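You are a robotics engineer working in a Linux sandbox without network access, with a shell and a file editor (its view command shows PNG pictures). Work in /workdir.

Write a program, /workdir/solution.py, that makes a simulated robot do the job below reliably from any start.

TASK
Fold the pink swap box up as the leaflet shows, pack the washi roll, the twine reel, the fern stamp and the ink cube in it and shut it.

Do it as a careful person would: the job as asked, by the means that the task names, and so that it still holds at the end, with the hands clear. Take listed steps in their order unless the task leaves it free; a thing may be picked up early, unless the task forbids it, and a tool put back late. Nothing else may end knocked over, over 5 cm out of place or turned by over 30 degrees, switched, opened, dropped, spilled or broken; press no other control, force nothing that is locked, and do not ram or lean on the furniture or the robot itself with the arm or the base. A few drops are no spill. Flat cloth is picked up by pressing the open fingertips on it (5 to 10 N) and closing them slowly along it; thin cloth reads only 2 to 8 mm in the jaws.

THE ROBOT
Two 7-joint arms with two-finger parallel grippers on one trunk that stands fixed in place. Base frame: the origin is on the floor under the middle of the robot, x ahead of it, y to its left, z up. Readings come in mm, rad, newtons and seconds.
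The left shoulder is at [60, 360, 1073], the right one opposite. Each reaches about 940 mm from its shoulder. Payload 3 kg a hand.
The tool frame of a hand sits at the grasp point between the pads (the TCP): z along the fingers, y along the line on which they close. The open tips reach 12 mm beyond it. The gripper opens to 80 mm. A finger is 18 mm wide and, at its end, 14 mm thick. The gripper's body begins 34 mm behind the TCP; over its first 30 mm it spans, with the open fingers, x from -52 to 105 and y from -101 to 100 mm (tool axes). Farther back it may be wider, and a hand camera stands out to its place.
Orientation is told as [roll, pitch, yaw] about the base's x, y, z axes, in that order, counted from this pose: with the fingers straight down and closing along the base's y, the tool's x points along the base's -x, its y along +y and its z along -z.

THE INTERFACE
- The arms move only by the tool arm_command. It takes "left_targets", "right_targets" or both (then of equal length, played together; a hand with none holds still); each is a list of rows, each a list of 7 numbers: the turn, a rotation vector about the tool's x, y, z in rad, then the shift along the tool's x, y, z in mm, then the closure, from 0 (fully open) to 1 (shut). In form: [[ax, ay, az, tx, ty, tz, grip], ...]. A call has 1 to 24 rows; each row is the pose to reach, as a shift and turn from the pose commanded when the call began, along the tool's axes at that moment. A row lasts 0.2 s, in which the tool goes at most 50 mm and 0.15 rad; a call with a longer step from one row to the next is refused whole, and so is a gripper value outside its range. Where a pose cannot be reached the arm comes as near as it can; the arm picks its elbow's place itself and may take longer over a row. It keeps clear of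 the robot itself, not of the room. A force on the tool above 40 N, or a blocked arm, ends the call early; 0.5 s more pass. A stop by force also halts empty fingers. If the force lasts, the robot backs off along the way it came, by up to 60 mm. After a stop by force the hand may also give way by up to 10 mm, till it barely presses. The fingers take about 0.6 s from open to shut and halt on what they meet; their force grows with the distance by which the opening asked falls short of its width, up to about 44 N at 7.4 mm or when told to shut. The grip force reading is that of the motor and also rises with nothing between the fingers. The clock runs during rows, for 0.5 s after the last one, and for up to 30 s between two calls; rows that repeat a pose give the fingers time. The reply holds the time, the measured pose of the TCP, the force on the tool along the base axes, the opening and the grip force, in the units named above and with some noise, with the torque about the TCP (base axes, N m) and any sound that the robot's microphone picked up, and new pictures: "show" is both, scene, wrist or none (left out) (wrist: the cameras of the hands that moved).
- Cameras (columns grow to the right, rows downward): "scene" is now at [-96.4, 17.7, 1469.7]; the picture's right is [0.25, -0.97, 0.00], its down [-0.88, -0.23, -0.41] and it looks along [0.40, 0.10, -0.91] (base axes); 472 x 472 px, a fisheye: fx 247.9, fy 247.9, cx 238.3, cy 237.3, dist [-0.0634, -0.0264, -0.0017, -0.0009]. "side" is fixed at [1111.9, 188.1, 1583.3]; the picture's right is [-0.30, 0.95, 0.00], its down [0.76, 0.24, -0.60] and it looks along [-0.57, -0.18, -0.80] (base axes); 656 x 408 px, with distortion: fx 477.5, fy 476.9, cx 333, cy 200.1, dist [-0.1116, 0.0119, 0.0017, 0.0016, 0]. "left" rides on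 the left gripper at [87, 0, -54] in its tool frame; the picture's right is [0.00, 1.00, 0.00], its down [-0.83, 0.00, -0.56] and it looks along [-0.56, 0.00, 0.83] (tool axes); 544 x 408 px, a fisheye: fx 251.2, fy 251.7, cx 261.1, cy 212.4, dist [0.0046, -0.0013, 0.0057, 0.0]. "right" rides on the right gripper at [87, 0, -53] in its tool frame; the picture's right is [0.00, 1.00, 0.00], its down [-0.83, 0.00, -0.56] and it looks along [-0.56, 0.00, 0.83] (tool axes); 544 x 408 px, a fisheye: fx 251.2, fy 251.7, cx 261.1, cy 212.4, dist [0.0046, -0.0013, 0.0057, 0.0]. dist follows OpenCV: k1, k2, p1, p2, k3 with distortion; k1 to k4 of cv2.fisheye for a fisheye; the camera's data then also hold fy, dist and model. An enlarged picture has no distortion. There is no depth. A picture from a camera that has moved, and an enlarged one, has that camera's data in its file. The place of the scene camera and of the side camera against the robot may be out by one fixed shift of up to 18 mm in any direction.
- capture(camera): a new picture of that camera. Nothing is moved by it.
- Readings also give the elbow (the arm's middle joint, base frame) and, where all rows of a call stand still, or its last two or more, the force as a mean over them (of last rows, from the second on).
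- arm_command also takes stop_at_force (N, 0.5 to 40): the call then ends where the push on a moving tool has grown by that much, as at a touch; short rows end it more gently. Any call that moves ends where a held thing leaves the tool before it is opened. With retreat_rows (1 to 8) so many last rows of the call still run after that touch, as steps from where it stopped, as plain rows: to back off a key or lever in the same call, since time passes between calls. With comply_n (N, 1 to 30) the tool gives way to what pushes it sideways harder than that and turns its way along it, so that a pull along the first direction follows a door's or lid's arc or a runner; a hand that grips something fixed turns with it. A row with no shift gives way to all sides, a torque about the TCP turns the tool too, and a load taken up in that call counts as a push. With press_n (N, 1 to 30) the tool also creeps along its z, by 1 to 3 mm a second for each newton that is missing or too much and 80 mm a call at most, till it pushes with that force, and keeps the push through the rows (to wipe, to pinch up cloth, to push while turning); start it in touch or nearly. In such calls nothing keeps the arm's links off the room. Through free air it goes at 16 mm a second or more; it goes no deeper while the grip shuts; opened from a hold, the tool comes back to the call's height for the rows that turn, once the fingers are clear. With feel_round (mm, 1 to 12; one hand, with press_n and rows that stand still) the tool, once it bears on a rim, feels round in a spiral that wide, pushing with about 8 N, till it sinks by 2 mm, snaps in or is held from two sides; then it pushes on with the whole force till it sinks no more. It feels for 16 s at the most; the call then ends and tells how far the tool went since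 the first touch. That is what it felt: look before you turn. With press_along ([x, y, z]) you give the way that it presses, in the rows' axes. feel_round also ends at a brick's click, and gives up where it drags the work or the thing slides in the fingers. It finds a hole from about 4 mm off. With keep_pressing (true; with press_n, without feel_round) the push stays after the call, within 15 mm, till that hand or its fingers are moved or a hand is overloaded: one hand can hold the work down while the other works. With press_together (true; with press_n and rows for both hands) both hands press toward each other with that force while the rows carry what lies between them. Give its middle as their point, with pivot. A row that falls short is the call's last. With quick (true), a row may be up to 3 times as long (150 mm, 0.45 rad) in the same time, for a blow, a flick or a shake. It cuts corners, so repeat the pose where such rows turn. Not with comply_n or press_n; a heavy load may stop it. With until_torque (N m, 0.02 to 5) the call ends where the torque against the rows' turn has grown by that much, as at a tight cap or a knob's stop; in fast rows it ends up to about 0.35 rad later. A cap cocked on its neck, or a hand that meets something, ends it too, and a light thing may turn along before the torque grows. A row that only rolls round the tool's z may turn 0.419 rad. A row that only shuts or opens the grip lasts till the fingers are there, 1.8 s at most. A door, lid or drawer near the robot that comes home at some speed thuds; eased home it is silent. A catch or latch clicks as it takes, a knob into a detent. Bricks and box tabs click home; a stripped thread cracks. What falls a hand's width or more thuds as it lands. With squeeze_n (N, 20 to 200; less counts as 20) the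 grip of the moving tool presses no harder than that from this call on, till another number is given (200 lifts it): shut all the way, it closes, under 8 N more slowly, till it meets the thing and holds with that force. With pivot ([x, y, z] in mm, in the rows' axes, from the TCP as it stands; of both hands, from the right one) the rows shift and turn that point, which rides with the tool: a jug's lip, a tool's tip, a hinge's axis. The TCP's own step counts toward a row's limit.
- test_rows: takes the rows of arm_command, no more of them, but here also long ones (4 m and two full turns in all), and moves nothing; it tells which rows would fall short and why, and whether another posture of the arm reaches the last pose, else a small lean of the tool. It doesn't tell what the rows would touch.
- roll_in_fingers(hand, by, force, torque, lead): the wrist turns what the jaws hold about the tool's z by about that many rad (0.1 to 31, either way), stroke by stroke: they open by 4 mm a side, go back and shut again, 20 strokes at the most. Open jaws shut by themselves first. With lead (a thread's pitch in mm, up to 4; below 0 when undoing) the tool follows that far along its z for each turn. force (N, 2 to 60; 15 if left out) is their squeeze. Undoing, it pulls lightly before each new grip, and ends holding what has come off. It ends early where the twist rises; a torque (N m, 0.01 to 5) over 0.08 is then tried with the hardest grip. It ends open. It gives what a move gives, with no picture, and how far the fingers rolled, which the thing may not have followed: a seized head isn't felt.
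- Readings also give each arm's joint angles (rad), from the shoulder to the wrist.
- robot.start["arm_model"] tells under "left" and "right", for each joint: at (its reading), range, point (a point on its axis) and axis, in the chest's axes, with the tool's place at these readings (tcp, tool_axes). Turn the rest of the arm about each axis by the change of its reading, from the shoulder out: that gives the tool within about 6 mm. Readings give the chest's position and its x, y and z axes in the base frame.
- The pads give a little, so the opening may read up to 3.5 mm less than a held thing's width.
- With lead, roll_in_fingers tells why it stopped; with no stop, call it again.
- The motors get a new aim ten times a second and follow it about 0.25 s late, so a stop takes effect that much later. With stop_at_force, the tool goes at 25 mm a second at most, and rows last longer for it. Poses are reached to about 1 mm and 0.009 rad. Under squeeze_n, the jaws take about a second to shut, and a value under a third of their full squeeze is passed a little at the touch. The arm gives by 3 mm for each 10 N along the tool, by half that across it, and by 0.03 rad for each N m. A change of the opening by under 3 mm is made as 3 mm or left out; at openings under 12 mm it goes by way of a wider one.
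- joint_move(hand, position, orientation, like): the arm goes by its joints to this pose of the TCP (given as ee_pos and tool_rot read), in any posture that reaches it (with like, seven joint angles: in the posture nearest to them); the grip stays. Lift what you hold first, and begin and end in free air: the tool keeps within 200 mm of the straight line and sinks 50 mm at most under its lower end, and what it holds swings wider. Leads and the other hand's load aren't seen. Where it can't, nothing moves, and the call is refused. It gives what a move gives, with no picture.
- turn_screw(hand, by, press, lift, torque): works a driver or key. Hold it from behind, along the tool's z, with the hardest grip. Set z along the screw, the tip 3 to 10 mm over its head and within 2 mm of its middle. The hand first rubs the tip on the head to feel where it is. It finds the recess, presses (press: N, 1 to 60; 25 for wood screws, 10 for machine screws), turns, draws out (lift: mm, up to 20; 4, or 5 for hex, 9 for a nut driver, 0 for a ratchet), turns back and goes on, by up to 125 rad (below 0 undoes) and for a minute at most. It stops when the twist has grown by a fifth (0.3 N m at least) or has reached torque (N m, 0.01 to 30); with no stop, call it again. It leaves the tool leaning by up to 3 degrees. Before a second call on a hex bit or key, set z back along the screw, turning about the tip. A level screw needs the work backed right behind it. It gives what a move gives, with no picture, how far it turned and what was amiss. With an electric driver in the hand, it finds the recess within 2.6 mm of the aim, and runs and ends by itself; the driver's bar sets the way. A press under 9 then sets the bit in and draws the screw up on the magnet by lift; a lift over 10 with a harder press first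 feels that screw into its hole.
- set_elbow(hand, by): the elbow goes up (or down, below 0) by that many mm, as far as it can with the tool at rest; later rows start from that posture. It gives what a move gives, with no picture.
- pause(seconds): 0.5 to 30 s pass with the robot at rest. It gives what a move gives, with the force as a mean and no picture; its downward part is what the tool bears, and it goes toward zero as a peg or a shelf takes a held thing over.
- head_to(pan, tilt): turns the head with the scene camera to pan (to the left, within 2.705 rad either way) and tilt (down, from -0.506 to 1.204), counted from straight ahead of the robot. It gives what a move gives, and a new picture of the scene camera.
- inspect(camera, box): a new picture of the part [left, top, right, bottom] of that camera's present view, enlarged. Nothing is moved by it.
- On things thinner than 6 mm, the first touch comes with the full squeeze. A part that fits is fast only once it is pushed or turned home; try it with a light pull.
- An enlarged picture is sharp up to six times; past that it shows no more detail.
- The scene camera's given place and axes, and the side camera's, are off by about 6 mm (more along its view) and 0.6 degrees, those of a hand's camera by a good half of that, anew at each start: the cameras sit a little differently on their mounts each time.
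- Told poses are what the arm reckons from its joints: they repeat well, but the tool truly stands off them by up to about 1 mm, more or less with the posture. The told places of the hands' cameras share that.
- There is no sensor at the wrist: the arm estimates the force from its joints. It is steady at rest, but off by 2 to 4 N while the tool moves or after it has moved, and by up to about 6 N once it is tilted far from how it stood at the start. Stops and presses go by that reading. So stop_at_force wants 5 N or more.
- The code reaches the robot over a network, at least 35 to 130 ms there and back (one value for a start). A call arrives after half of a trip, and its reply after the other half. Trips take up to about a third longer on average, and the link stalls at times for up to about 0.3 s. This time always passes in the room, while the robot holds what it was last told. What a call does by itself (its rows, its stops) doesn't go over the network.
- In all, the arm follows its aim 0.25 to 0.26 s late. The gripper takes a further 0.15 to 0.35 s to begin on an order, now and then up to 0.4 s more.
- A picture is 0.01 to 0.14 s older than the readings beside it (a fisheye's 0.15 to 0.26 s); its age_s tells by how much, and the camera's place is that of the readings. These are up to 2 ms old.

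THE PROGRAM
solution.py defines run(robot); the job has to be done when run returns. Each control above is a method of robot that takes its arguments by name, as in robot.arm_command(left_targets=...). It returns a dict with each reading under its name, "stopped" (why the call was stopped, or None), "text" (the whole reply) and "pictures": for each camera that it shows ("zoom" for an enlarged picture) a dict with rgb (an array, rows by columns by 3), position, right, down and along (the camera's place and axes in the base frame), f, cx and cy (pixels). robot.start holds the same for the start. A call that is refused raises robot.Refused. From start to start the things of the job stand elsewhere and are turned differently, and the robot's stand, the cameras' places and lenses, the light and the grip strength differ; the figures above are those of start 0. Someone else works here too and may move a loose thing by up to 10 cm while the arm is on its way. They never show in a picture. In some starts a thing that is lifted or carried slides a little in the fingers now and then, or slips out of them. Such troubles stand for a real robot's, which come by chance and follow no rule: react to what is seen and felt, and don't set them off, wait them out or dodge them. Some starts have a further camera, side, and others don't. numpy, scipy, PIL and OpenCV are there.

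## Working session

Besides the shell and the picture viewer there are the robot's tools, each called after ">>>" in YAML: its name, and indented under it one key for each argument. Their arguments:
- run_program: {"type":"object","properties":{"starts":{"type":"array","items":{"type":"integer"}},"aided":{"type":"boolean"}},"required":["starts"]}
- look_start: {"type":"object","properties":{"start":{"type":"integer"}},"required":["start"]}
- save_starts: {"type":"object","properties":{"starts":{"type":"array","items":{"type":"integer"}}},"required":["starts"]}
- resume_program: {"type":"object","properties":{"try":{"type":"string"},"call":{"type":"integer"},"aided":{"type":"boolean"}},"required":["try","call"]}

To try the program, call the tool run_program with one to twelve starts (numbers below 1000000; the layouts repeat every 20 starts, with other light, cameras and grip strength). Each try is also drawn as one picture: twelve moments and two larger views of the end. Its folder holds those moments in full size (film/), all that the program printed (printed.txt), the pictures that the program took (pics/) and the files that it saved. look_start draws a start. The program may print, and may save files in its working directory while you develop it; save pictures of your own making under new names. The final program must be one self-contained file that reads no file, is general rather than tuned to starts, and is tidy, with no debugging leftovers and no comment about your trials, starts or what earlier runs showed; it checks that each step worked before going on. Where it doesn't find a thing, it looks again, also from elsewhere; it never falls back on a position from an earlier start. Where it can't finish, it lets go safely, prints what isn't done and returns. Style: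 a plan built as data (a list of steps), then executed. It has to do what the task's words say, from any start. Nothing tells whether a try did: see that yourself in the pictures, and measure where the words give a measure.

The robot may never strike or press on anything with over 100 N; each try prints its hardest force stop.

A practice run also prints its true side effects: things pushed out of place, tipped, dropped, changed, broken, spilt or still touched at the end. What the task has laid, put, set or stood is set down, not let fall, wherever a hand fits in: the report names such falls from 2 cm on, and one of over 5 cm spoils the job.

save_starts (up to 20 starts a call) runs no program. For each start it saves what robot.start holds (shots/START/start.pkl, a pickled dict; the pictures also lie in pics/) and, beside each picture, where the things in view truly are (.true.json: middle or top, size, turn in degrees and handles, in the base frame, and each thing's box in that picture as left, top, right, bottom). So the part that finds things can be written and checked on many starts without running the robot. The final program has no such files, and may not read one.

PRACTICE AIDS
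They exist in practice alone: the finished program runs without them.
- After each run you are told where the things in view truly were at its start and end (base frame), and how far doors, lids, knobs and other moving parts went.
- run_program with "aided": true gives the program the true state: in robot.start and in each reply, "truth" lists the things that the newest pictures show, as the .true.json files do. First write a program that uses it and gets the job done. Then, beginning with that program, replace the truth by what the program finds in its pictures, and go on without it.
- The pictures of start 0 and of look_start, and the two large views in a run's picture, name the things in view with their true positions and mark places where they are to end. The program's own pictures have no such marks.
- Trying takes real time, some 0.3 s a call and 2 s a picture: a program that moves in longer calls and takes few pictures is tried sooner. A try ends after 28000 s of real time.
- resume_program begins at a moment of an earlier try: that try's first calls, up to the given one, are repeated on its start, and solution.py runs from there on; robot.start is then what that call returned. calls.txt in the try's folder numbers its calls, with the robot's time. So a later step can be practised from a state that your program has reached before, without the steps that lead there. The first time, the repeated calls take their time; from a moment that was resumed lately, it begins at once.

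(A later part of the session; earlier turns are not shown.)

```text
truly, at the end (base frame, mm): pink swap box middle [484.0, 139.0, 761.0], turned -5.0 degrees; washi roll middle [458.0, 178.0, 773.0], turned 90.0 degrees; pink swap box inside top [484.0, 140.0, 763.0], turned -5.0 degrees; twine reel middle [518.0, 174.0, 778.0], turned -39.0 degrees; fern stamp middle [510.0, 111.0, 774.0], turned -5.0 degrees; ink cube middle [451.0, 118.0, 773.0], turned 85.0 degrees; pink swap box wall top middle [478.0, 63.0, 805.0], turned to 90.1 degrees (shut 90.0, open 0.0); pink swap box front wall middle [477.0, 59.0, 783.0], turned to 89.3 degrees (shut 90.0, open 0.0); pink swap box inner wall middle [478.0, 67.0, 783.0], turned to 89.0 degrees (shut 90.0, open 0.0); pink swap box lid flap middle [478.0, 72.0, 783.0], turned to 97.8 degrees (shut 90.0, open 0.0); pink swap box right front ear middle [525.0, 59.0, 783.0], turned to 89.5 degrees (shut 90.0, open 0.0); pink swap box left front ear middle [431.0, 67.0, 783.0], turned to 89.5 degrees (shut 90.0, open 0.0); pink swap box lid middle [484.0, 143.0, 802.0], turned to 91.4 degrees (shut 90.0, open 0.0); pink swap box back wall middle [490.0, 217.0, 783.0], turned to 90.6 degrees (shut 90.0, open 0.0); pink swap box right back ear middle [540.0, 210.0, 783.0], turned to 90.0 degrees (shut 90.0, open 0.0); pink swap box left back ear middle [440.0, 218.0, 783.0], turned to 90.0 degrees (shut 90.0, open 0.0)
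truly, parts that move: pink swap box front wall turns from 90 (shut) to 0 (open) degrees: -0 at the start, -0 to 90.7 on the way, 89.3 at the end; pink swap box wall top turns from 90 (shut) to 0 (open) degrees: 0 at the start, 0 to 97.4 on the way, 90.1 at the end; pink swap box left side turns from 90 (shut) to 0 (open) degrees: 0 at the start, 0 to 139.4 on the way, 89.2 at the end; pink swap box left front ear turns from 90 (shut) to 0 (open) degrees: -0 at the start, -10.5 to 152.4 on the way, 89.5 at the end; pink swap box inner wall turns from 90 (shut) to 0 (open) degrees: 0 at the start, 0 to 109.7 on the way, 89 at the end; pink swap box right side turns from 90 (shut) to 0 (open) degrees: 0 at the start, 0 to 140.3 on the way, 89.2 at the end; pink swap box right front ear turns from 90 (shut) to 0 (open) degrees: -0 at the start, -12.4 to 150.5 on the way, 89.5 at the end; pink swap box back wall turns from 90 (shut) to 0 (open) degrees: -0 at the start, -1.1 to 90.6 on the way, 90.6 at the end
The box is folded, packed and shut.

start 696726: the program ran to its end; ended at 1270 s after 726 calls; force stops 0; side effects: none; picture: runs/116_start696726/film.png
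truly, at the start (base frame, mm): pink swap box middle [524.0, 225.0, 761.0], turned -1.0 degrees; washi roll middle [458.0, -81.0, 774.0], turned -20.0 degrees; pink swap box inside top [524.0, 227.0, 763.0], turned -1.0 degrees; twine reel middle [533.0, -108.0, 779.0], turned -20.0 degrees; fern stamp middle [431.0, -156.0, 775.0], turned -16.0 degrees; ink cube middle [506.0, -183.0, 774.0], turned -25.0 degrees; box leaflet middle [715.0, 350.0, 883.0], turned -90.0 degrees; pink swap box right side middle [620.0, 224.0, 761.0], turned to 0.0 degrees (shut 90.0, open 0.0); pink swap box right back ear middle [621.0, 324.0, 761.0], turned to 0.0 degrees (shut 90.0, open 0.0); cream goods tray middle [482.0, -132.0, 766.0], turned -20.0 degrees; pink swap box right front ear middle [618.0, 121.0, 761.0], turned to -0.0 degrees (shut 90.0, open 0.0); pink swap box back wall middle [526.0, 326.0, 761.0], turned to -0.0 degrees (shut 90.0, open 0.0); pink swap box front wall middle [523.0, 125.0, 761.0], turned to -0.0 degrees (shut 90.0, open 0.0); pink swap box wall top middle [522.0, 100.0, 761.0], turned to 0.0 degrees (shut 90.0, open 0.0); pink swap box right lid wing middle [613.0, 423.0, 761.0], turned to 0.0 degrees (shut 90.0, open 0.0); pink swap box inner wall middle [522.0, 75.0, 761.0], turned to 0.0 degrees (shut 90.0, open 0.0)
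truly, at the end (base frame, mm): pink swap box middle [484.0, 140.0, 761.0], turned -4.0 degrees; washi roll middle [458.0, 178.0, 773.0], turned 41.0 degrees; pink swap box inside top [484.0, 142.0, 763.0], turned -4.0 degrees; twine reel middle [516.0, 175.0, 778.0], turned -89.0 degrees; fern stamp middle [511.0, 113.0, 774.0], turned -4.0 degrees; ink cube middle [452.0, 120.0, 773.0], turned -94.0 degrees; pink swap box wall top middle [479.0, 64.0, 804.0], turned to 90.8 degrees (shut 90.0, open 0.0); pink swap box front wall middle [479.0, 61.0, 783.0], turned to 89.3 degrees (shut 90.0, open 0.0); pink swap box inner wall middle [479.0, 68.0, 783.0], turned to 88.3 degrees (shut 90.0, open 0.0); pink swap box right front ear middle [526.0, 61.0, 783.0], turned to 89.5 degrees (shut 90.0, open 0.0); pink swap box left front ear middle [432.0, 67.0, 783.0], turned to 89.5 degrees (shut 90.0, open 0.0); pink swap box lid flap middle [480.0, 75.0, 781.0], turned to 102.8 degrees (shut 90.0, open 0.0); cream goods tray middle [482.0, -132.0, 766.0], turned -20.0 degrees; pink swap box lid middle [484.0, 144.0, 801.0], turned to 92.1 degrees (shut 90.0, open 0.0); pink swap box back wall middle [489.0, 219.0, 783.0], turned to 90.6 degrees (shut 90.0, open 0.0); box leaflet middle [715.0, 350.0, 883.0], turned -90.0 degrees
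truly, parts that move: pink swap box right side turns from 90 (shut) to 0 (open) degrees: 0 at the start, 0 to 140.8 on the way, 89.4 at the end; pink swap box right back ear turns from 90 (shut) to 0 (open) degrees: 0 at the start, -13.5 to 151.6 on the way, 90 at the end; pink swap box right front ear turns from 90 (shut) to 0 (open) degrees: -0 at the start, -13.5 to 151.9 on the way, 89.5 at the end; pink swap box back wall turns from 90 (shut) to 0 (open) degrees: -0 at the start, -1.1 to 90.6 on the way, 90.6 at the end; pink swap box front wall turns from 90 (shut) to 0 (open) degrees: -0 at the start, -0 to 90.7 on the way, 89.3 at the end; pink swap box wall top turns from 90 (shut) to 0 (open) degrees: 0 at the start, 0 to 97.4 on the way, 90.8 at the end; pink swap box right lid wing turns from 90 (shut) to 0 (open) degrees: 0 at the start, 0 to 99 on the way, 87.4 at the end; pink swap box inner wall turns from 90 (shut) to 0 (open) degrees: 0 at the start, 0 to 103.6 on the way, 88.3 at the end
Trouble in "pack the twine reel": stopped in row 6 (right hand): the held thing left the tool; the commanded pose is now the measured one
The box is folded, packed and shut.

start 707847: the program ran to its end; ended at 1232 s after 697 calls; force stops 1, the hardest at 40 N; side effects: none; picture: runs/116_start707847/film.png
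truly, at the start (base frame, mm): pink swap box middle [541.0, 128.0, 761.0], turned 6.0 degrees; washi roll middle [585.0, -123.0, 774.0], turned -105.0 degrees; pink swap box inside top [541.0, 130.0, 763.0], turned 6.0 degrees; twine reel middle [564.0, -200.0, 779.0], turned -105.0 degrees; fern stamp middle [508.0, -102.0, 775.0], turned -101.0 degrees; ink cube middle [487.0, -179.0, 774.0], turned -110.0 degrees; box leaflet middle [757.0, 256.0, 883.0], turned -91.0 degrees; pink swap box right back ear middle [625.0, 238.0, 761.0], turned to 0.0 degrees (shut 90.0, open 0.0); pink swap box right lid wing middle [606.0, 335.0, 761.0], turned to 0.0 degrees (shut 90.0, open 0.0); pink swap box back wall middle [531.0, 228.0, 761.0], turned to -0.0 degrees (shut 90.0, open 0.0); pink swap box lid middle [521.0, 323.0, 761.0], turned to 0.0 degrees (shut 90.0, open 0.0); cream goods tray middle [536.0, -151.0, 766.0], turned -105.0 degrees; pink swap box right side middle [636.0, 138.0, 761.0], turned to 0.0 degrees (shut 90.0, open 0.0); pink swap box lid flap middle [511.0, 414.0, 761.0], turned to 0.0 degrees (shut 90.0, open 0.0); pink swap box left back ear middle [436.0, 218.0, 761.0], turned to 0.0 degrees (shut 90.0, open 0.0); pink swap box left lid wing middle [435.0, 317.0, 761.0], turned to 0.0 degrees (shut 90.0, open 0.0)
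truly, at the end (base frame, mm): pink swap box middle [521.0, 142.0, 761.0], turned -1.0 degrees; washi roll middle [492.0, 177.0, 773.0], turned -41.0 degrees; pink swap box inside top [521.0, 144.0, 763.0], turned -1.0 degrees; twine reel middle [553.0, 179.0, 778.0], turned -172.0 degrees; fern stamp middle [551.0, 115.0, 774.0], turned 180.0 degrees; ink cube middle [491.0, 118.0, 773.0], turned -179.0 degrees; pink swap box wall top middle [520.0, 66.0, 804.0], turned to 93.2 degrees (shut 90.0, open 0.0); pink swap box front wall middle [520.0, 63.0, 783.0], turned to 89.3 degrees (shut 90.0, open 0.0); pink swap box inner wall middle [520.0, 70.0, 783.0], turned to 85.9 degrees (shut 90.0, open 0.0); pink swap box right front ear middle [567.0, 65.0, 783.0], turned to 89.5 degrees (shut 90.0, open 0.0); pink swap box left front ear middle [473.0, 67.0, 783.0], turned to 89.5 degrees (shut 90.0, open 0.0); pink swap box lid flap middle [520.0, 77.0, 781.0], turned to 103.1 degrees (shut 90.0, open 0.0); cream goods tray middle [536.0, -151.0, 766.0], turned -105.0 degrees; pink swap box lid middle [521.0, 146.0, 801.0], turned to 92.0 degrees (shut 90.0, open 0.0); pink swap box back wall middle [522.0, 221.0, 783.0], turned to 90.6 degrees (shut 90.0, open 0.0); pink swap box right back ear middle [571.0, 217.0, 783.0], turned to 90.1 degrees (shut 90.0, open 0.0)
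truly, parts that move: pink swap box right back ear turns from 90 (shut) to 0 (open) degrees: 0 at the start, -13.8 to 154.3 on the way, 90.1 at the end; pink swap box right lid wing turns from 90 (shut) to 0 (open) degrees: 0 at the start, 0 to 100.8 on the way, 87.4 at the end; pink swap box back wall turns from 90 (shut) to 0 (open) degrees: -0 at the start, -1 to 90.6 on the way, 90.6 at the end; pink swap box lid turns from 90 (shut) to 0 (open) degrees: 0 at the start, -0.4 to 92 on the way, 92 at the end; pink swap box right side turns from 90 (shut) to 0 (open) degrees: 0 at the start, 0 to 141 on the way, 89.5 at the end; pink swap box lid flap turns from 90 (shut) to 0 (open) degrees: 0 at the start, -0.5 to 172 on the way, 103.1 at the end; pink swap box left back ear turns from 90 (shut) to 0 (open) degrees: 0 at the start, -20.2 to 153.8 on the way, 90.1 at the end; pink swap box left lid wing turns from 90 (shut) to 0 (open) degrees: 0 at the start, 0 to 106.2 on the way, 87.4 at the end
Trouble in "fold the near side up": stopped in row 14 (left hand): the force on the tool passed its limit at 40 N (the readings are from after the stop); the commanded pose is now the measured one
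The right hand could not rise: a pose is out of reach
The box is folded, packed and shut.

start 718968: the program ran to its end; ended at 1178 s after 686 calls; force stops 0; side effects: none; picture: runs/116_start718968/film.png
truly, at the start (base frame, mm): pink swap box middle [650.0, 86.0, 761.0], turned -2.0 degrees; washi roll middle [677.0, -186.0, 774.0], turned -105.0 degrees; pink swap box inside top [650.0, 88.0, 763.0], turned -2.0 degrees; twine reel middle [657.0, -263.0, 779.0], turned -105.0 degrees; fern stamp middle [600.0, -166.0, 775.0], turned -101.0 degrees; ink cube middle [580.0, -243.0, 774.0], turned -110.0 degrees; pink swap box back wall middle [654.0, 187.0, 761.0], turned to -0.0 degrees (shut 90.0, open 0.0); pink swap box left back ear middle [559.0, 190.0, 761.0], turned to 0.0 degrees (shut 90.0, open 0.0); pink swap box right back ear middle [749.0, 183.0, 761.0], turned to 0.0 degrees (shut 90.0, open 0.0); pink swap box left side middle [555.0, 90.0, 761.0], turned to 0.0 degrees (shut 90.0, open 0.0); box leaflet middle [865.0, 250.0, 883.0], turned -90.0 degrees; pink swap box right side middle [746.0, 83.0, 761.0], turned to 0.0 degrees (shut 90.0, open 0.0); pink swap box lid middle [658.0, 283.0, 761.0], turned to 0.0 degrees (shut 90.0, open 0.0); pink swap box left lid wing middle [572.0, 289.0, 761.0], turned to 0.0 degrees (shut 90.0, open 0.0); pink swap box right lid wing middle [744.0, 282.0, 761.0], turned to 0.0 degrees (shut 90.0, open 0.0); pink swap box front wall middle [646.0, -14.0, 761.0], turned to -0.0 degrees (shut 90.0, open 0.0)
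truly, at the end (base frame, mm): pink swap box middle [583.0, 149.0, 761.0], turned 1.0 degrees; washi roll middle [556.0, 185.0, 773.0], turned -39.0 degrees; pink swap box inside top [583.0, 151.0, 763.0], turned 1.0 degrees; twine reel middle [611.0, 187.0, 778.0], turned -161.0 degrees; fern stamp middle [610.0, 128.0, 774.0], turned -179.0 degrees; ink cube middle [551.0, 126.0, 773.0], turned -179.0 degrees; pink swap box lid flap middle [580.0, 392.0, 848.0], turned to 96.5 degrees (shut 90.0, open 0.0); pink swap box lid middle [580.0, 336.0, 799.0], turned to 23.8 degrees (shut 90.0, open 0.0); pink swap box right lid wing middle [660.0, 334.0, 812.0], turned to 53.3 degrees (shut 90.0, open 0.0); pink swap box left lid wing middle [502.0, 332.0, 813.0], turned to 56.4 degrees (shut 90.0, open 0.0); pink swap box wall top middle [584.0, 73.0, 805.0], turned to 90.6 degrees (shut 90.0, open 0.0); pink swap box front wall middle [584.0, 70.0, 783.0], turned to 89.3 degrees (shut 90.0, open 0.0); pink swap box inner wall middle [584.0, 77.0, 783.0], turned to 88.5 degrees (shut 90.0, open 0.0); pink swap box left front ear middle [536.0, 72.0, 783.0], turned to 89.5 degrees (shut 90.0, open 0.0); pink swap box right front ear middle [631.0, 74.0, 783.0], turned to 89.5 degrees (shut 90.0, open 0.0); pink swap box back wall middle [581.0, 250.0, 763.0], turned to 4.2 degrees (shut 90.0, open 0.0)
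truly, parts that move: pink swap box back wall turns from 90 (shut) to 0 (open) degrees: -0 at the start, -1 to 4.4 on the way, 4.2 at the end; pink swap box left back ear turns from 90 (shut) to 0 (open) degrees: 0 at the start, -10.9 to 151.7 on the way, 88.7 at the end; pink swap box right back ear turns from 90 (shut) to 0 (open) degrees: 0 at the start, -11.7 to 152.2 on the way, 88.6 at the end; pink swap box left side turns from 90 (shut) to 0 (open) degrees: 0 at the start, 0 to 139.6 on the way, 89.3 at the end; pink swap box right side turns from 90 (shut) to 0 (open) degrees: 0 at the start, 0 to 140 on the way, 89.3 at the end; pink swap box lid turns from 90 (shut) to 0 (open) degrees: 0 at the start, -0.4 to 99.2 on the way, 23.8 at the end; pink swap box left lid wing turns from 90 (shut) to 0 (open) degrees: 0 at the start, 0 to 105.9 on the way, 56.4 at the end; pink swap box right lid wing turns from 90 (shut) to 0 (open) degrees: 0 at the start, 0 to 101 on the way, 53.3 at the end
Trouble in "pack the twine reel": stopped in row 4 (right hand): the held thing left the tool; the commanded pose is now the measured one
Trouble in "bring the lid over, wings inside": the box slipped out from between the fingers
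Not done: bring the lid over, wings inside; shut the lid, tuck inside

start 730089: the program ran to its end; ended at 1135 s after 681 calls; force stops 0; side effects: none; picture: runs/116_start730089/film.png
truly, at the start (base frame, mm): pink swap box middle [530.0, 88.0, 761.0], turned 18.0 degrees; washi roll middle [533.0, -227.0, 774.0], turned -176.0 degrees; pink swap box inside top [529.0, 89.0, 763.0], turned 18.0 degrees; twine reel middle [454.0, -233.0, 779.0], turned -176.0 degrees; fern stamp middle [527.0, -147.0, 775.0], turned -172.0 degrees; ink cube middle [448.0, -153.0, 774.0], turned 179.0 degrees; cream goods tray middle [490.0, -190.0, 766.0], turned -176.0 degrees; journal cover middle [782.0, -235.0, 799.0], turned to -0.0 degrees (shut 0.0, open 192.0); box leaflet middle [765.0, 250.0, 883.0], turned -90.0 degrees; brown junk journal middle [788.0, -242.0, 779.0], turned -102.0 degrees; pink swap box right back ear middle [591.0, 212.0, 761.0], turned to 0.0 degrees (shut 90.0, open 0.0); pink swap box back wall middle [499.0, 184.0, 761.0], turned to -0.0 degrees (shut 90.0, open 0.0); pink swap box right side middle [621.0, 116.0, 761.0], turned to 0.0 degrees (shut 90.0, open 0.0); pink swap box right lid wing middle [552.0, 303.0, 761.0], turned to 0.0 degrees (shut 90.0, open 0.0); pink swap box inner wall middle [575.0, -56.0, 761.0], turned to 0.0 degrees (shut 90.0, open 0.0); pink swap box lid middle [471.0, 275.0, 761.0], turned to -0.0 degrees (shut 90.0, open 0.0)
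truly, at the end (base frame, mm): pink swap box middle [522.0, 140.0, 761.0], turned -4.0 degrees; washi roll middle [496.0, 179.0, 773.0], turned -114.0 degrees; pink swap box inside top [522.0, 141.0, 763.0], turned -4.0 degrees; twine reel middle [554.0, 177.0, 778.0], turned 116.0 degrees; fern stamp middle [550.0, 113.0, 774.0], turned 177.0 degrees; ink cube middle [490.0, 120.0, 773.0], turned 86.0 degrees; pink swap box wall top middle [517.0, 64.0, 805.0], turned to 89.7 degrees (shut 90.0, open 0.0); pink swap box front wall middle [517.0, 61.0, 783.0], turned to 89.3 degrees (shut 90.0, open 0.0); pink swap box inner wall middle [517.0, 68.0, 783.0], turned to 89.3 degrees (shut 90.0, open 0.0); pink swap box left front ear middle [470.0, 67.0, 783.0], turned to 89.5 degrees (shut 90.0, open 0.0); pink swap box lid flap middle [517.0, 73.0, 782.0], turned to 94.7 degrees (shut 90.0, open 0.0); pink swap box right front ear middle [564.0, 61.0, 783.0], turned to 89.5 degrees (shut 90.0, open 0.0); pink swap box lid middle [522.0, 144.0, 802.0], turned to 91.6 degrees (shut 90.0, open 0.0); pink swap box back wall middle [527.0, 218.0, 783.0], turned to 90.6 degrees (shut 90.0, open 0.0); cream goods tray middle [491.0, -190.0, 766.0], turned -175.0 degrees; pink swap box left back ear middle [477.0, 219.0, 783.0], turned to 90.0 degrees (shut 90.0, open 0.0)
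truly, parts that move: journal cover turns from 0 (shut) to 192 (open) degrees: -0 at the start, -0 to -0 on the way, -0 at the end; pink swap box right back ear turns from 90 (shut) to 0 (open) degrees: 0 at the start, -8 to 150 on the way, 90 at the end; pink swap box back wall turns from 90 (shut) to 0 (open) degrees: -0 at the start, -1 to 90.6 on the way, 90.6 at the end; pink swap box right side turns from 90 (shut) to 0 (open) degrees: 0 at the start, 0 to 138.2 on the way, 89.3 at the end; pink swap box right lid wing turns from 90 (shut) to 0 (open) degrees: 0 at the start, 0 to 98.9 on the way, 87.4 at the end; pink swap box inner wall turns from 90 (shut) to 0 (open) degrees: 0 at the start, 0 to 108.6 on the way, 89.3 at the end; pink swap box lid turns from 90 (shut) to 0 (open) degrees: -0 at the start, -0.4 to 91.6 on the way, 91.6 at the end; pink swap box left front ear turns from 90 (shut) to 0 (open) degrees: -0 at the start, -11.4 to 153.7 on the way, 89.5 at the end
The box is folded, packed and shut.
```

View /workdir/runs/116_start718968/film.png

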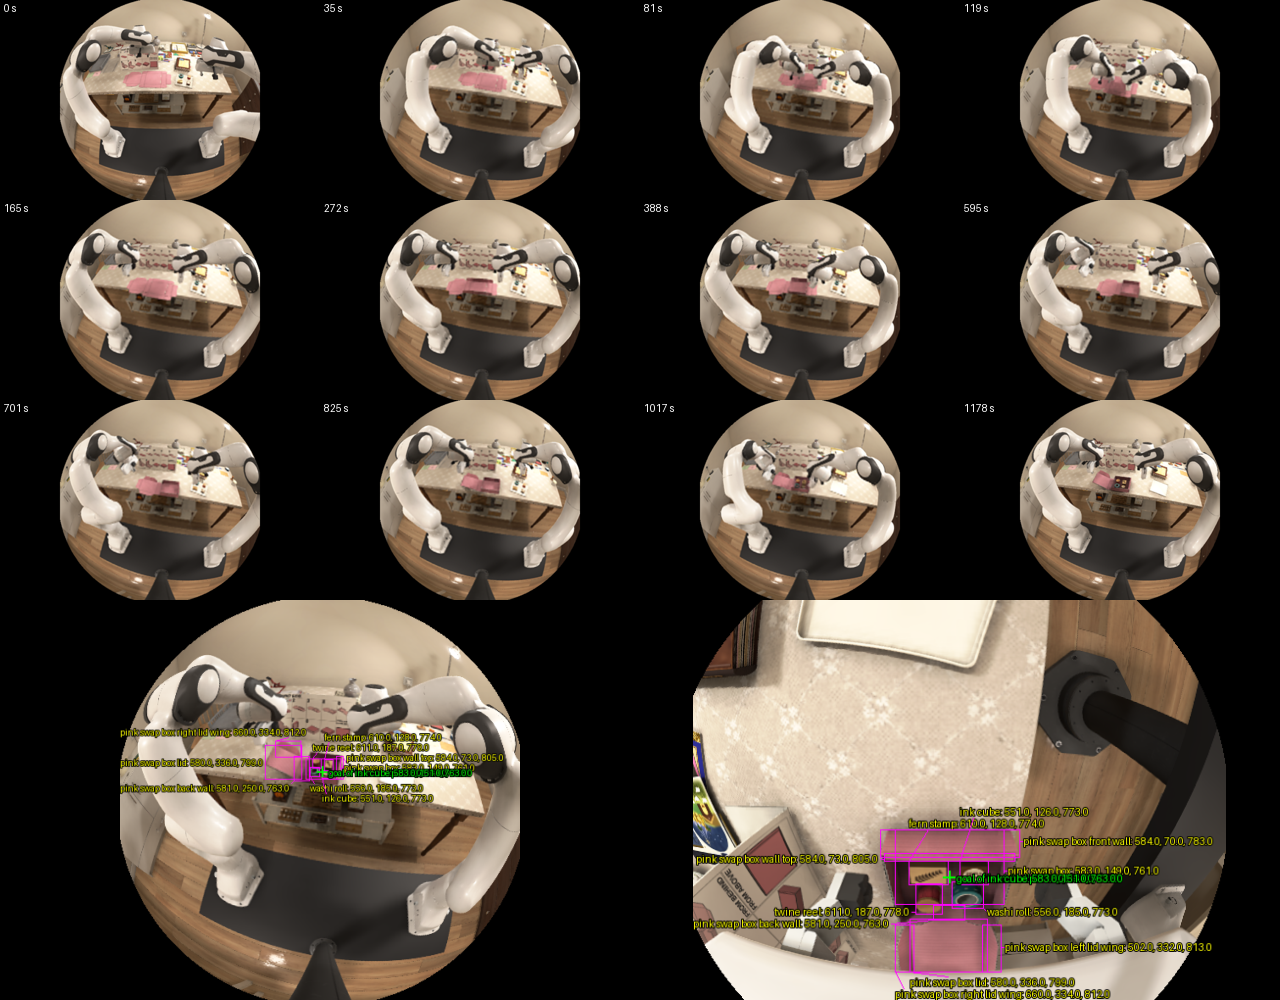

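```bash
cd /workdir && ls runs/116_start718968 runs/116_start718968/film && ls runs/116_start718968/pics | wc -l && cat runs/116_start718968/printed.txt && sed -n 1,5p runs/116_start718968/calls.txt | cut -c1-300; ls; cat mkr.py | head -60; cat mkd.sh mkf.sh
```

```text
runs/116_start718968:
calls.txt
film
film.png
pics
printed.txt
solution.py

runs/116_start718968/film:
00_0s.png
01_35s.png
02_81s.png
03_119s.png
04_165s.png
05_272s.png
06_388s.png
07_595s.png
08_701s.png
09_825s.png
10_1017s.png
11_1178s.png
276
Trouble in "pack the twine reel": stopped in row 4 (right hand): the held thing left the tool; the commanded pose is now the measured one
Trouble in "bring the lid over, wings inside": the box slipped out from between the fingers
Not done: bring the lid over, wings inside; shut the lid, tuck inside
1 1.2 s head_to
2 3.6 s arm_command
3 3.7 s capture
4 4.9 s arm_command
5 5.0 s capture
__pycache__
arm.py
fake.py
lay.py
lib0.py
lib1.py
mk.sh
mkd.sh
mkdrop.sh
mkf.sh
mkn.sh
mkr.py
my
pics
pp.sh
pr.sh
runs
sheet.py
shots
show.sh
solution.py
src
srch.py
srch2.py
srch3.py
start0
steps1.py
steps2.py
steps3.py
steps4.py
steps5.py
steps6.py
t1.py
t2.py
viz.py
vl.py
vs.py
#!/usr/bin/env python3
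"""mkr.py RUN vNN 'step words' [watch function names] -> dev build that resumes at a step with the state of that look"""
import sys,glob,pickle,subprocess,re,numpy as np
run,v,step=sys.argv[1:4]; watch=sys.argv[4:]
d=pickle.load(open(glob.glob(f'runs/{run}/{v}_*.pkl')[0],'rb'))
log=open(f'runs/{run}/log.txt').read()
e=re.search(r'edge (\S+) (\S+)',log); t=re.search(r'tray_end (\S+)',log)
spots={}
for f in sorted(glob.glob(f'runs/{run}/v*.pkl')):
    if f.split('/')[-1][:3]>v: break
    for k,x in pickle.load(open(f,'rb'))['truth'].items():
        if k in('washi roll','twine reel','fern stamp','ink cube'): spots[k]=(x['centre'],x['yaw'])
open('/tmp/dev_resume.py','w').write(f'''
WATCH={watch!r}
_m2=Arms.move
def m2(self,paths,*a,**k):
    import traceback
    fr=[f for f in traceback.extract_stack()[:-1] if f.name not in('go','move','fly','jaws','bear','rise','press')][-1]
    try: return _m2(self,paths,*a,**k)
    finally:
        if fr.name in WATCH:
            cam=CAM[0]
            F=things(self.robot.capture(camera=cam)); 
            T={{TN[k]:v['now'] for k,v in F.items() if k in TN}}; tp=true_place(F) if 'pink swap box' in F else None
            TRACE[-1]=TRACE[-1].replace(' m2:',' '+fr.name+':')+'\\n        '+str(None if tp is None else tp-CUR[0].sight.place)+' '+' '.join(f'{{k.replace(" ","_")}}={{v:.0f}}' for k,v in T.items() if k in SHOW)
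            open('trace.txt','w').write('\\n'.join(TRACE))
Arms.move=m2
CAM=['scene']; SHOW=('back wall','lid','tuck','far wing','near wing','far side','near side','front wall')
def run(robot):
    job=Job(robot); s=job.sight
    s.table={float(d['table'])}; s.place=vec(*{[float(x) for x in d['place']]}); s.angles={ {k:float(x) for k,x in d['angles'].items()} }
    s.mounts={{k:vec(*v) for k,v in { {k:[float(y) for y in x] for k,x in d['mounts'].items()} }.items()}}
    s.edge_point=vec({e.group(1)},150); s.edge_yaw={e.group(2)}; s.tray_end={t.group(1)}
    s.spots={{k:Spot([i for i in ITEMS if i.name==k][0],vec(*p),turn(z=y)) for k,(p,y) in {spots!r}.items()}}; s.tray_middle=np.mean([x.middle for x in s.spots.values()],axis=0)
    s.window=[0,0,400,400]
    view=View(robot.capture(camera='scene')['pictures']['scene'],'scene',np.zeros(6))
    place=vec(*{[float(x) for x in pickle.load(open(glob.glob(f'runs/{run}/v01_*.pkl')[0],'rb'))['p0']]})
    corners = view.project(np.array([(place[0] + x, y, 750) for x in (-290, 170) for y in (min(place[1], 60) - 200, max(place[1], 200) + 340)]))
    s.window = [int(v) for corner in (corners.min(axis=0), corners.max(axis=0)) for v in np.clip(corner, 0, view.rgb.shape[1::-1])]
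    job.arms.clicks=2; job.seated=True; job.look((),{{}})
    k=[i for i,st in enumerate(PLAN) if {step!r} in st.name][0]
    for st in PLAN[k:k+STEPS]:
        if not carry_out(job,st): print('Not done',st.name); return
    print('The box part is done')
STEPS=30
''')
subprocess.run(['./mkd.sh','/tmp/dev_resume.py'],check=True)
#!/bin/bash
# development build
cat src/1_head.py src/2_arms.py src/3_model.py src/4a_view.py src/4c_goods.py src/4b_sight.py src/5_job.py src/6_plan.py src/dev_tail.py src/dev_log.py src/dev_quiet.py "$@" > solution.py && python3 -m py_compile solution.py
#!/bin/bash
# final build
cat src/1_head.py src/2_arms.py src/3_model.py src/4a_view.py src/4c_goods.py src/4b_sight.py src/5_job.py src/6_plan.py > solution.py && python3 -m py_compile solution.py
```

```bash
cd /workdir && ls runs/116_start718968/pics | grep png | tr '\n' ' '; echo; cat src/dev_tail.py src/dev_log.py src/dev_quiet.py | head -150
```

```text
000_left.png 000_right.png 000_scene.png 000_side.png 001_scene.png 003_right.png 005_left.png 009_left.png 012_left.png 014_right.png 018_right.png 021_right.png 022_zoom.png 027_zoom.png 043_right.png 047_left.png 048_right.png 049_zoom.png 053_zoom.png 076_left.png 077_right.png 078_zoom.png 082_zoom.png 102_left.png 103_right.png 104_zoom.png 107_zoom.png 127_left.png 128_right.png 129_zoom.png 134_zoom.png 158_left.png 159_right.png 160_zoom.png 166_zoom.png 188_left.png 189_right.png 190_zoom.png 193_zoom.png 218_left.png 219_right.png 220_zoom.png 223_zoom.png 247_left.png 248_right.png 249_zoom.png 253_zoom.png 272_left.png 273_right.png 274_zoom.png 277_zoom.png 293_left.png 294_right.png 295_zoom.png 301_zoom.png 319_left.png 320_right.png 321_zoom.png 326_zoom.png 356_left.png 357_right.png 358_zoom.png 361_zoom.png 376_left.png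 377_right.png 378_zoom.png 381_zoom.png 389_left.png 390_right.png 391_zoom.png 397_zoom.png 419_left.png 420_right.png 421_zoom.png 425_zoom.png 446_left.png 447_right.png 448_zoom.png 453_zoom.png 475_left.png 476_right.png 477_zoom.png 482_zoom.png 502_left.png 503_right.png 504_zoom.png 507_zoom.png 516_left.png 517_right.png 518_zoom.png 522_right.png 527_zoom.png 532_right.png 536_left.png 537_right.png 538_zoom.png 541_right.png 550_left.png 551_right.png 552_zoom.png 556_right.png 561_zoom.png 566_right.png 570_left.png 571_right.png 572_zoom.png 575_right.png 580_zoom.png 586_right.png 591_left.png 592_right.png 593_zoom.png 596_right.png 601_zoom.png 606_right.png 611_left.png 612_right.png 613_zoom.png 616_zoom.png 625_left.png 626_right.png 627_zoom.png 630_zoom.png 644_left.png 645_right.png 646_zoom.png 651_zoom.png 677_left.png 678_right.png 679_zoom.png 684_zoom.png 710_left.png 711_right.png 712_zoom.png 718_zoom.png 743_left.png 744_right.png 745_zoom.png 

# ---- development logging
np.set_printoptions(precision=1,suppress=True,linewidth=200)
_move=Arms.move; _carry=carry_out; CUR=[None]; TRACE=[]
def move(self,paths,*a,**k):
    import traceback
    fr=[f for f in traceback.extract_stack()[:-1] if f.name not in('go','move','fly','jaws','bear','rise','press')][-1]
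    try: return _move(self,paths,*a,**k)
    finally:
        r=self.reply; J=CUR[0]; line=f"{r['t']:.1f} {fr.name}:{fr.lineno}"
        for h in paths:
            m=self.measured(h); pl=J.sight.place if J.sight.place is not None else np.zeros(3); Q=turn(z=pl[2]).T
            line+=f" {h[0]} {Q@(m.tip-vec(pl[0],pl[1],J.sight.table))} F{Q@self.force(h)} w{r[h+'_width']} q{','.join('%.2f'%v for v in r[h+'_joint angles'])}"
        ex=[l for l in r['text'].split('\n') if 'out of reach' in l or l.startswith('heard')]
        if r['stopped']: ex.append(r['stopped'][:70])
        if any('out of reach' in l or 'its limit' in l for l in ex): print('   !!',fr.name,fr.lineno,ex,np.round(r['left_joint angles'],2).tolist(),np.round(r['right_joint angles'],2).tolist())
        TRACE.append(line+' '+' '.join(ex)); open('trace.txt','w').write('\n'.join(TRACE))
Arms.move=move
_init=Job.__init__
def init(self,robot): _init(self,robot); CUR[0]=self
Job.__init__=init
def carry_out(job,step):
    if not step.is_done(job): print(f"{job.arms.reply['t']:.0f} {step.name}"); TRACE.append('== '+step.name)
    return _carry(job,step)

# ---- development: compare sight with the truth
import pickle,time as _time
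TN={'pink swap box '+k:v for k,v in {'right side':'far side','left side':'near side','right back ear':'far back ear','left back ear':'near back ear','right front ear':'far front ear','left front ear':'near front ear','front wall':'front wall','wall top':'wall top','inner wall':'inner wall','back wall':'back wall','lid':'lid','lid flap':'tuck','right lid wing':'far wing','left lid wing':'near wing'}.items()}
def things(r):
    t=r.get('truth') or []
    return {x['name']:x for x in (t['things'] if isinstance(t,dict) else t)}
def true_place(F):
    M={'back wall':(0,79),'front wall':(0,-79),'left side':(-74,0.5),'right side':(74,0.5)}
    b=F['pink swap box']; A=[(0,0)];B=[b['centre'][:2]]
    for k,v in M.items():
        if 'pink swap box '+k in F: A.append(v);B.append(F['pink swap box '+k]['pivot'][:2])
    A=np.array(A,float);B=np.array(B,float); a=A-A.mean(0); c=B-B.mean(0)
    yaw=np.degrees(np.arctan2((a[:,0]*c[:,1]-a[:,1]*c[:,0]).sum(),(a*c).sum())) if len(A)>1 else b['yaw']
    yaw=np.clip(yaw,b['yaw']-.5,b['yaw']+.5)
    return vec(*(B.mean(0)-turn(z=yaw)[:2,:2]@A.mean(0)),yaw)
class Spy:
    def __init__(s,r): s.r=r; s.F={}
    def __getattr__(s,k):
        f=getattr(s.r,k)
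        if k not in('capture','inspect'): return f
        def g(**a):
            x=f(**a); s.F.update(things(x)); return x
        return g
OVERRIDE=False; LOG=dict(n=0,views=[])
_vinit=View.__init__
def vinit(self,picture,camera,mount,blinds=()):
    _vinit(self,picture,camera,mount,blinds); self.args=(dict(picture),camera,np.array(mount),[np.array(b) for b in blinds]); LOG['views'].append(self.args)
View.__init__=vinit
def dump(s,tag,**k):
    LOG['n']+=1; pickle.dump(dict(views=LOG['views'],truth=s.robot.F,table=s.table,place=s.place,angles=s.angles,mounts=s.mounts,**k),open(f"v{LOG['n']:02d}_{tag}.pkl",'wb')); LOG['views']=[]; s.robot.F={}
_sinit=Sight.__init__
def sinit(self,robot,arms): _sinit(self,Spy(robot),arms)
Sight.__init__=sinit
_cal=Sight.calibrate
def cal(s,views,table_is_felt=False):
    F=s.robot.F; p0=s.place.copy()
    try: _cal(s,views,table_is_felt)
    finally:
        if 'pink swap box' in F: print('   calib from',p0-true_place(F),'err',s.place-true_place(F),'z %.1f'%s.table,*s.mounts.values())
        if not table_is_felt: dump(s,'calib',p0=p0); s.robot.F=F
Sight.calibrate=cal
_fb=Sight.find_box; FIT=[0]; _tb=track_box
def track_box(*a):
    r=_tb(*a); FIT[0]=r[1]; return r
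def fb(s,loose,expected):
    s.robot.F={}; LOG['views']=[]; before=np.r_[s.place,list(s.angles.values())]; t=_time.process_time(); ok=_fb(s,loose,expected); s.fit=FIT[0]; F=s.robot.F; LASTF.clear(); LASTF.update(F); t=_time.process_time()-t
    T={TN[k]:v['now'] for k,v in F.items() if k in TN}; tp=true_place(F) if 'pink swap box' in F else None
    print(f'   v{LOG["n"]+1}',s.place,'' if tp is None else s.place-tp,f'fit {s.fit:.2f} {t:.0f}s',' '.join(f'{k.replace(" ","_")}={v:.0f}'+(f'({T[k]:.0f})' if k in T else '') for k,v in s.angles.items() if k in loose or abs(v-T.get(k,v))>8))
    dump(s,'box',before=before,loose=loose,expected=expected,tp=tp,T=T)
    if OVERRIDE:
        bad=[k for k in T if abs(T[k]-s.angles[k])>9 and k not in('wall top','inner wall')]
        if tp is not None and np.any(abs(tp-s.place)>(5,5,2.5)): bad.append('place')
        if bad:
            print('   OVERRIDE',bad); s.angles.update(T)
            if tp is not None: s.shift_box(tp)
    return ok
Sight.find_box=fb
_fits=Sight.fits
def fits(s,view,item,middle,half):
    r=_fits(s,view,item,middle,half); t=s.robot.F.get(item.name); F=s.robot.F
    print(f'   v{LOG["n"]+1} goods {item.name[:5]}',half,*[f'{sc:.2f}'+(f' {sp.middle-t["centre"]}' if t else '') for sc,sp in r],f'tilt {t.get("tilt")}' if t else 'unseen')
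    V=LOG['views'][-1:]; dump(s,'goods',middle=middle,half=half,item=item.name); s.robot.F=F; return r
Sight.fits=fits
_fc=find_change; LASTF={}
def find_change(*a):
    r=_fc(*a); LOG['change']=r; return r
_tr=Sight.trace
def tr(s,item):
    m=s.spots[item.name].middle; t0=_time.process_time(); ok=_tr(s,item); sc,mid=LOG['change']; t=LASTF.get(item.name)
    print(f'   v{LOG["n"]+1} trace {item.name[:5]} {sc:.2f}',t and (mid-t['centre'],'at',s.in_box_frame(vec(*t['centre'])),round(t['centre'][2]-s.table),'tilt',t.get('tilt')),f'{_time.process_time()-t0:.1f}s')
    dump(s,'trace',before=[v.args for v in s.background],after=[v.args for v in s.views],erased=[(x.middle,x.axes) for x in LOG['erased']],middle=m,item=item.name,t=t)
    return ok
Sight.trace=tr
_w=Sight.watch
def w(s,item):
    if s.background is not s.views: LOG['erased']=[]
    LOG['erased'].append(s.spots[item.name]); _w(s,item)
Sight.watch=w
_ft=PLAN[1].act
def ft(job):
    s=job.sight; print('   edge',s.edge_at(150).round(1),s.edge_yaw); _ft(job); print('   tray_end %.0f'%s.tray_end)
object.__setattr__(PLAN[1],'act',ft)
import builtins as _b
def print(*a,**k):
    with open('log.txt','a') as f: _b.print(*a,file=f)
    if str(a[0]).startswith(('Trouble','Not done','The box','Cannot')): _b.print(*a)
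```

```bash
cd /workdir && awk '{print $1,$2,$4}' runs/116_start718968/calls.txt | grep -nE "pause|inspect" | awk '{printf "%s@%s:%s ", $1,$2,substr($3,1,1)}' | sed 's/[0-9]*:\([0-9]*@\)/\1/g'; cat sheet.py
```

```text
18@28.6:i 22@36.5:i 39@63.7:i 42@69.6:i 62@101.0:i 65@106.8:i 83@133.3:i 86@139.1:i 105@164.9:i 109@172.1:i 120@203.3:p 131@216.7:i 136@229.5:i 145@256.6:p 157@273.2:i 160@278.6:i 167@297.4:p 173@314.5:p 184@325.3:i 187@333.3:i 194@352.2:p 200@368.6:p 211@381.4:i 214@388.1:i 234@414.7:i 237@421.8:i 254@445.3:i 260@453.7:i 268@474.6:p 278@486.4:i 283@498.0:i 313@543.3:i 316@550.8:i 332@569.8:i 335@575.4:i 345@591.1:i 350@600.9:i 359@624.5:p 373@651.5:i 377@662.4:i 388@681.1:p 399@696.7:i 403@704.8:i 414@737.3:p 426@752.4:i 431@763.9:i 439@778.4:p 452@797.1:i 455@805.5:i 466@821.0:i 474@837.3:i 485@849.9:i 499@867.5:i 507@884.6:i 518@897.6:i 526@912.3:i 538@927.1:i 546@942.7:i 558@957.8:i 561@963.5:i 571@978.9:i 574@985.7:i 590@1004.7:i 595@1011.2:i 622@1060.4:i 627@1070.0:i 654@1118.8:i 659@1129.7:i 686@1177.8:i import sys,glob,re
from PIL import Image,ImageDraw
# usage: sheet.py run cols width pattern [first last]
run=sys.argv[1]
if not run.startswith('runs/'): run=sorted(glob.glob(f'runs/{run}*'))[-1] if run!='last' else sorted(glob.glob('runs/*'),key=lambda s:int(s.split('/')[1].split('_')[0]))[-1]
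cols=int(sys.argv[2]); w=int(sys.argv[3]); pat=sys.argv[4]
fs=[f for f in sorted(glob.glob(run+'/pics/*.png')+glob.glob(run+'/*.png')+glob.glob(run+'/*.jpg')+glob.glob(run+'/files/*.*g')) if re.search(pat,f.split('/')[-1])]
if len(sys.argv)>5: fs=fs[int(sys.argv[5]):int(sys.argv[6]) if len(sys.argv)>6 else None]
ims=[Image.open(f).convert('RGB') for f in fs]
h=max(int(w*i.height/i.width) for i in ims)
M=Image.new('RGB',(w*min(cols,len(ims)),h*((len(ims)+cols-1)//cols)))
for i,(f,im) in enumerate(zip(fs,ims)):
    im=im.resize((w,int(w*im.height/im.width)),Image.LANCZOS); d=ImageDraw.Draw(im); t=f.split('/')[-1][:-4]; d.rectangle([0,0,7*len(t),12],fill=(0,0,0)); d.text((2,0),t,fill=(255,255,0))
    M.paste(im,((i%cols)*w,(i//cols)*h))
M.save('my/sheet.png'); print(run,len(ims),M.size)
```

```bash
cd /workdir && python3 sheet.py runs/116_start718968 3 520 '^(188|190|293|295|376|378|389|391|677|679|743|745)_' && cp my/sheet.png my/f718968_a.png
```

```text
runs/116_start718968 12 (1560, 2080)
```

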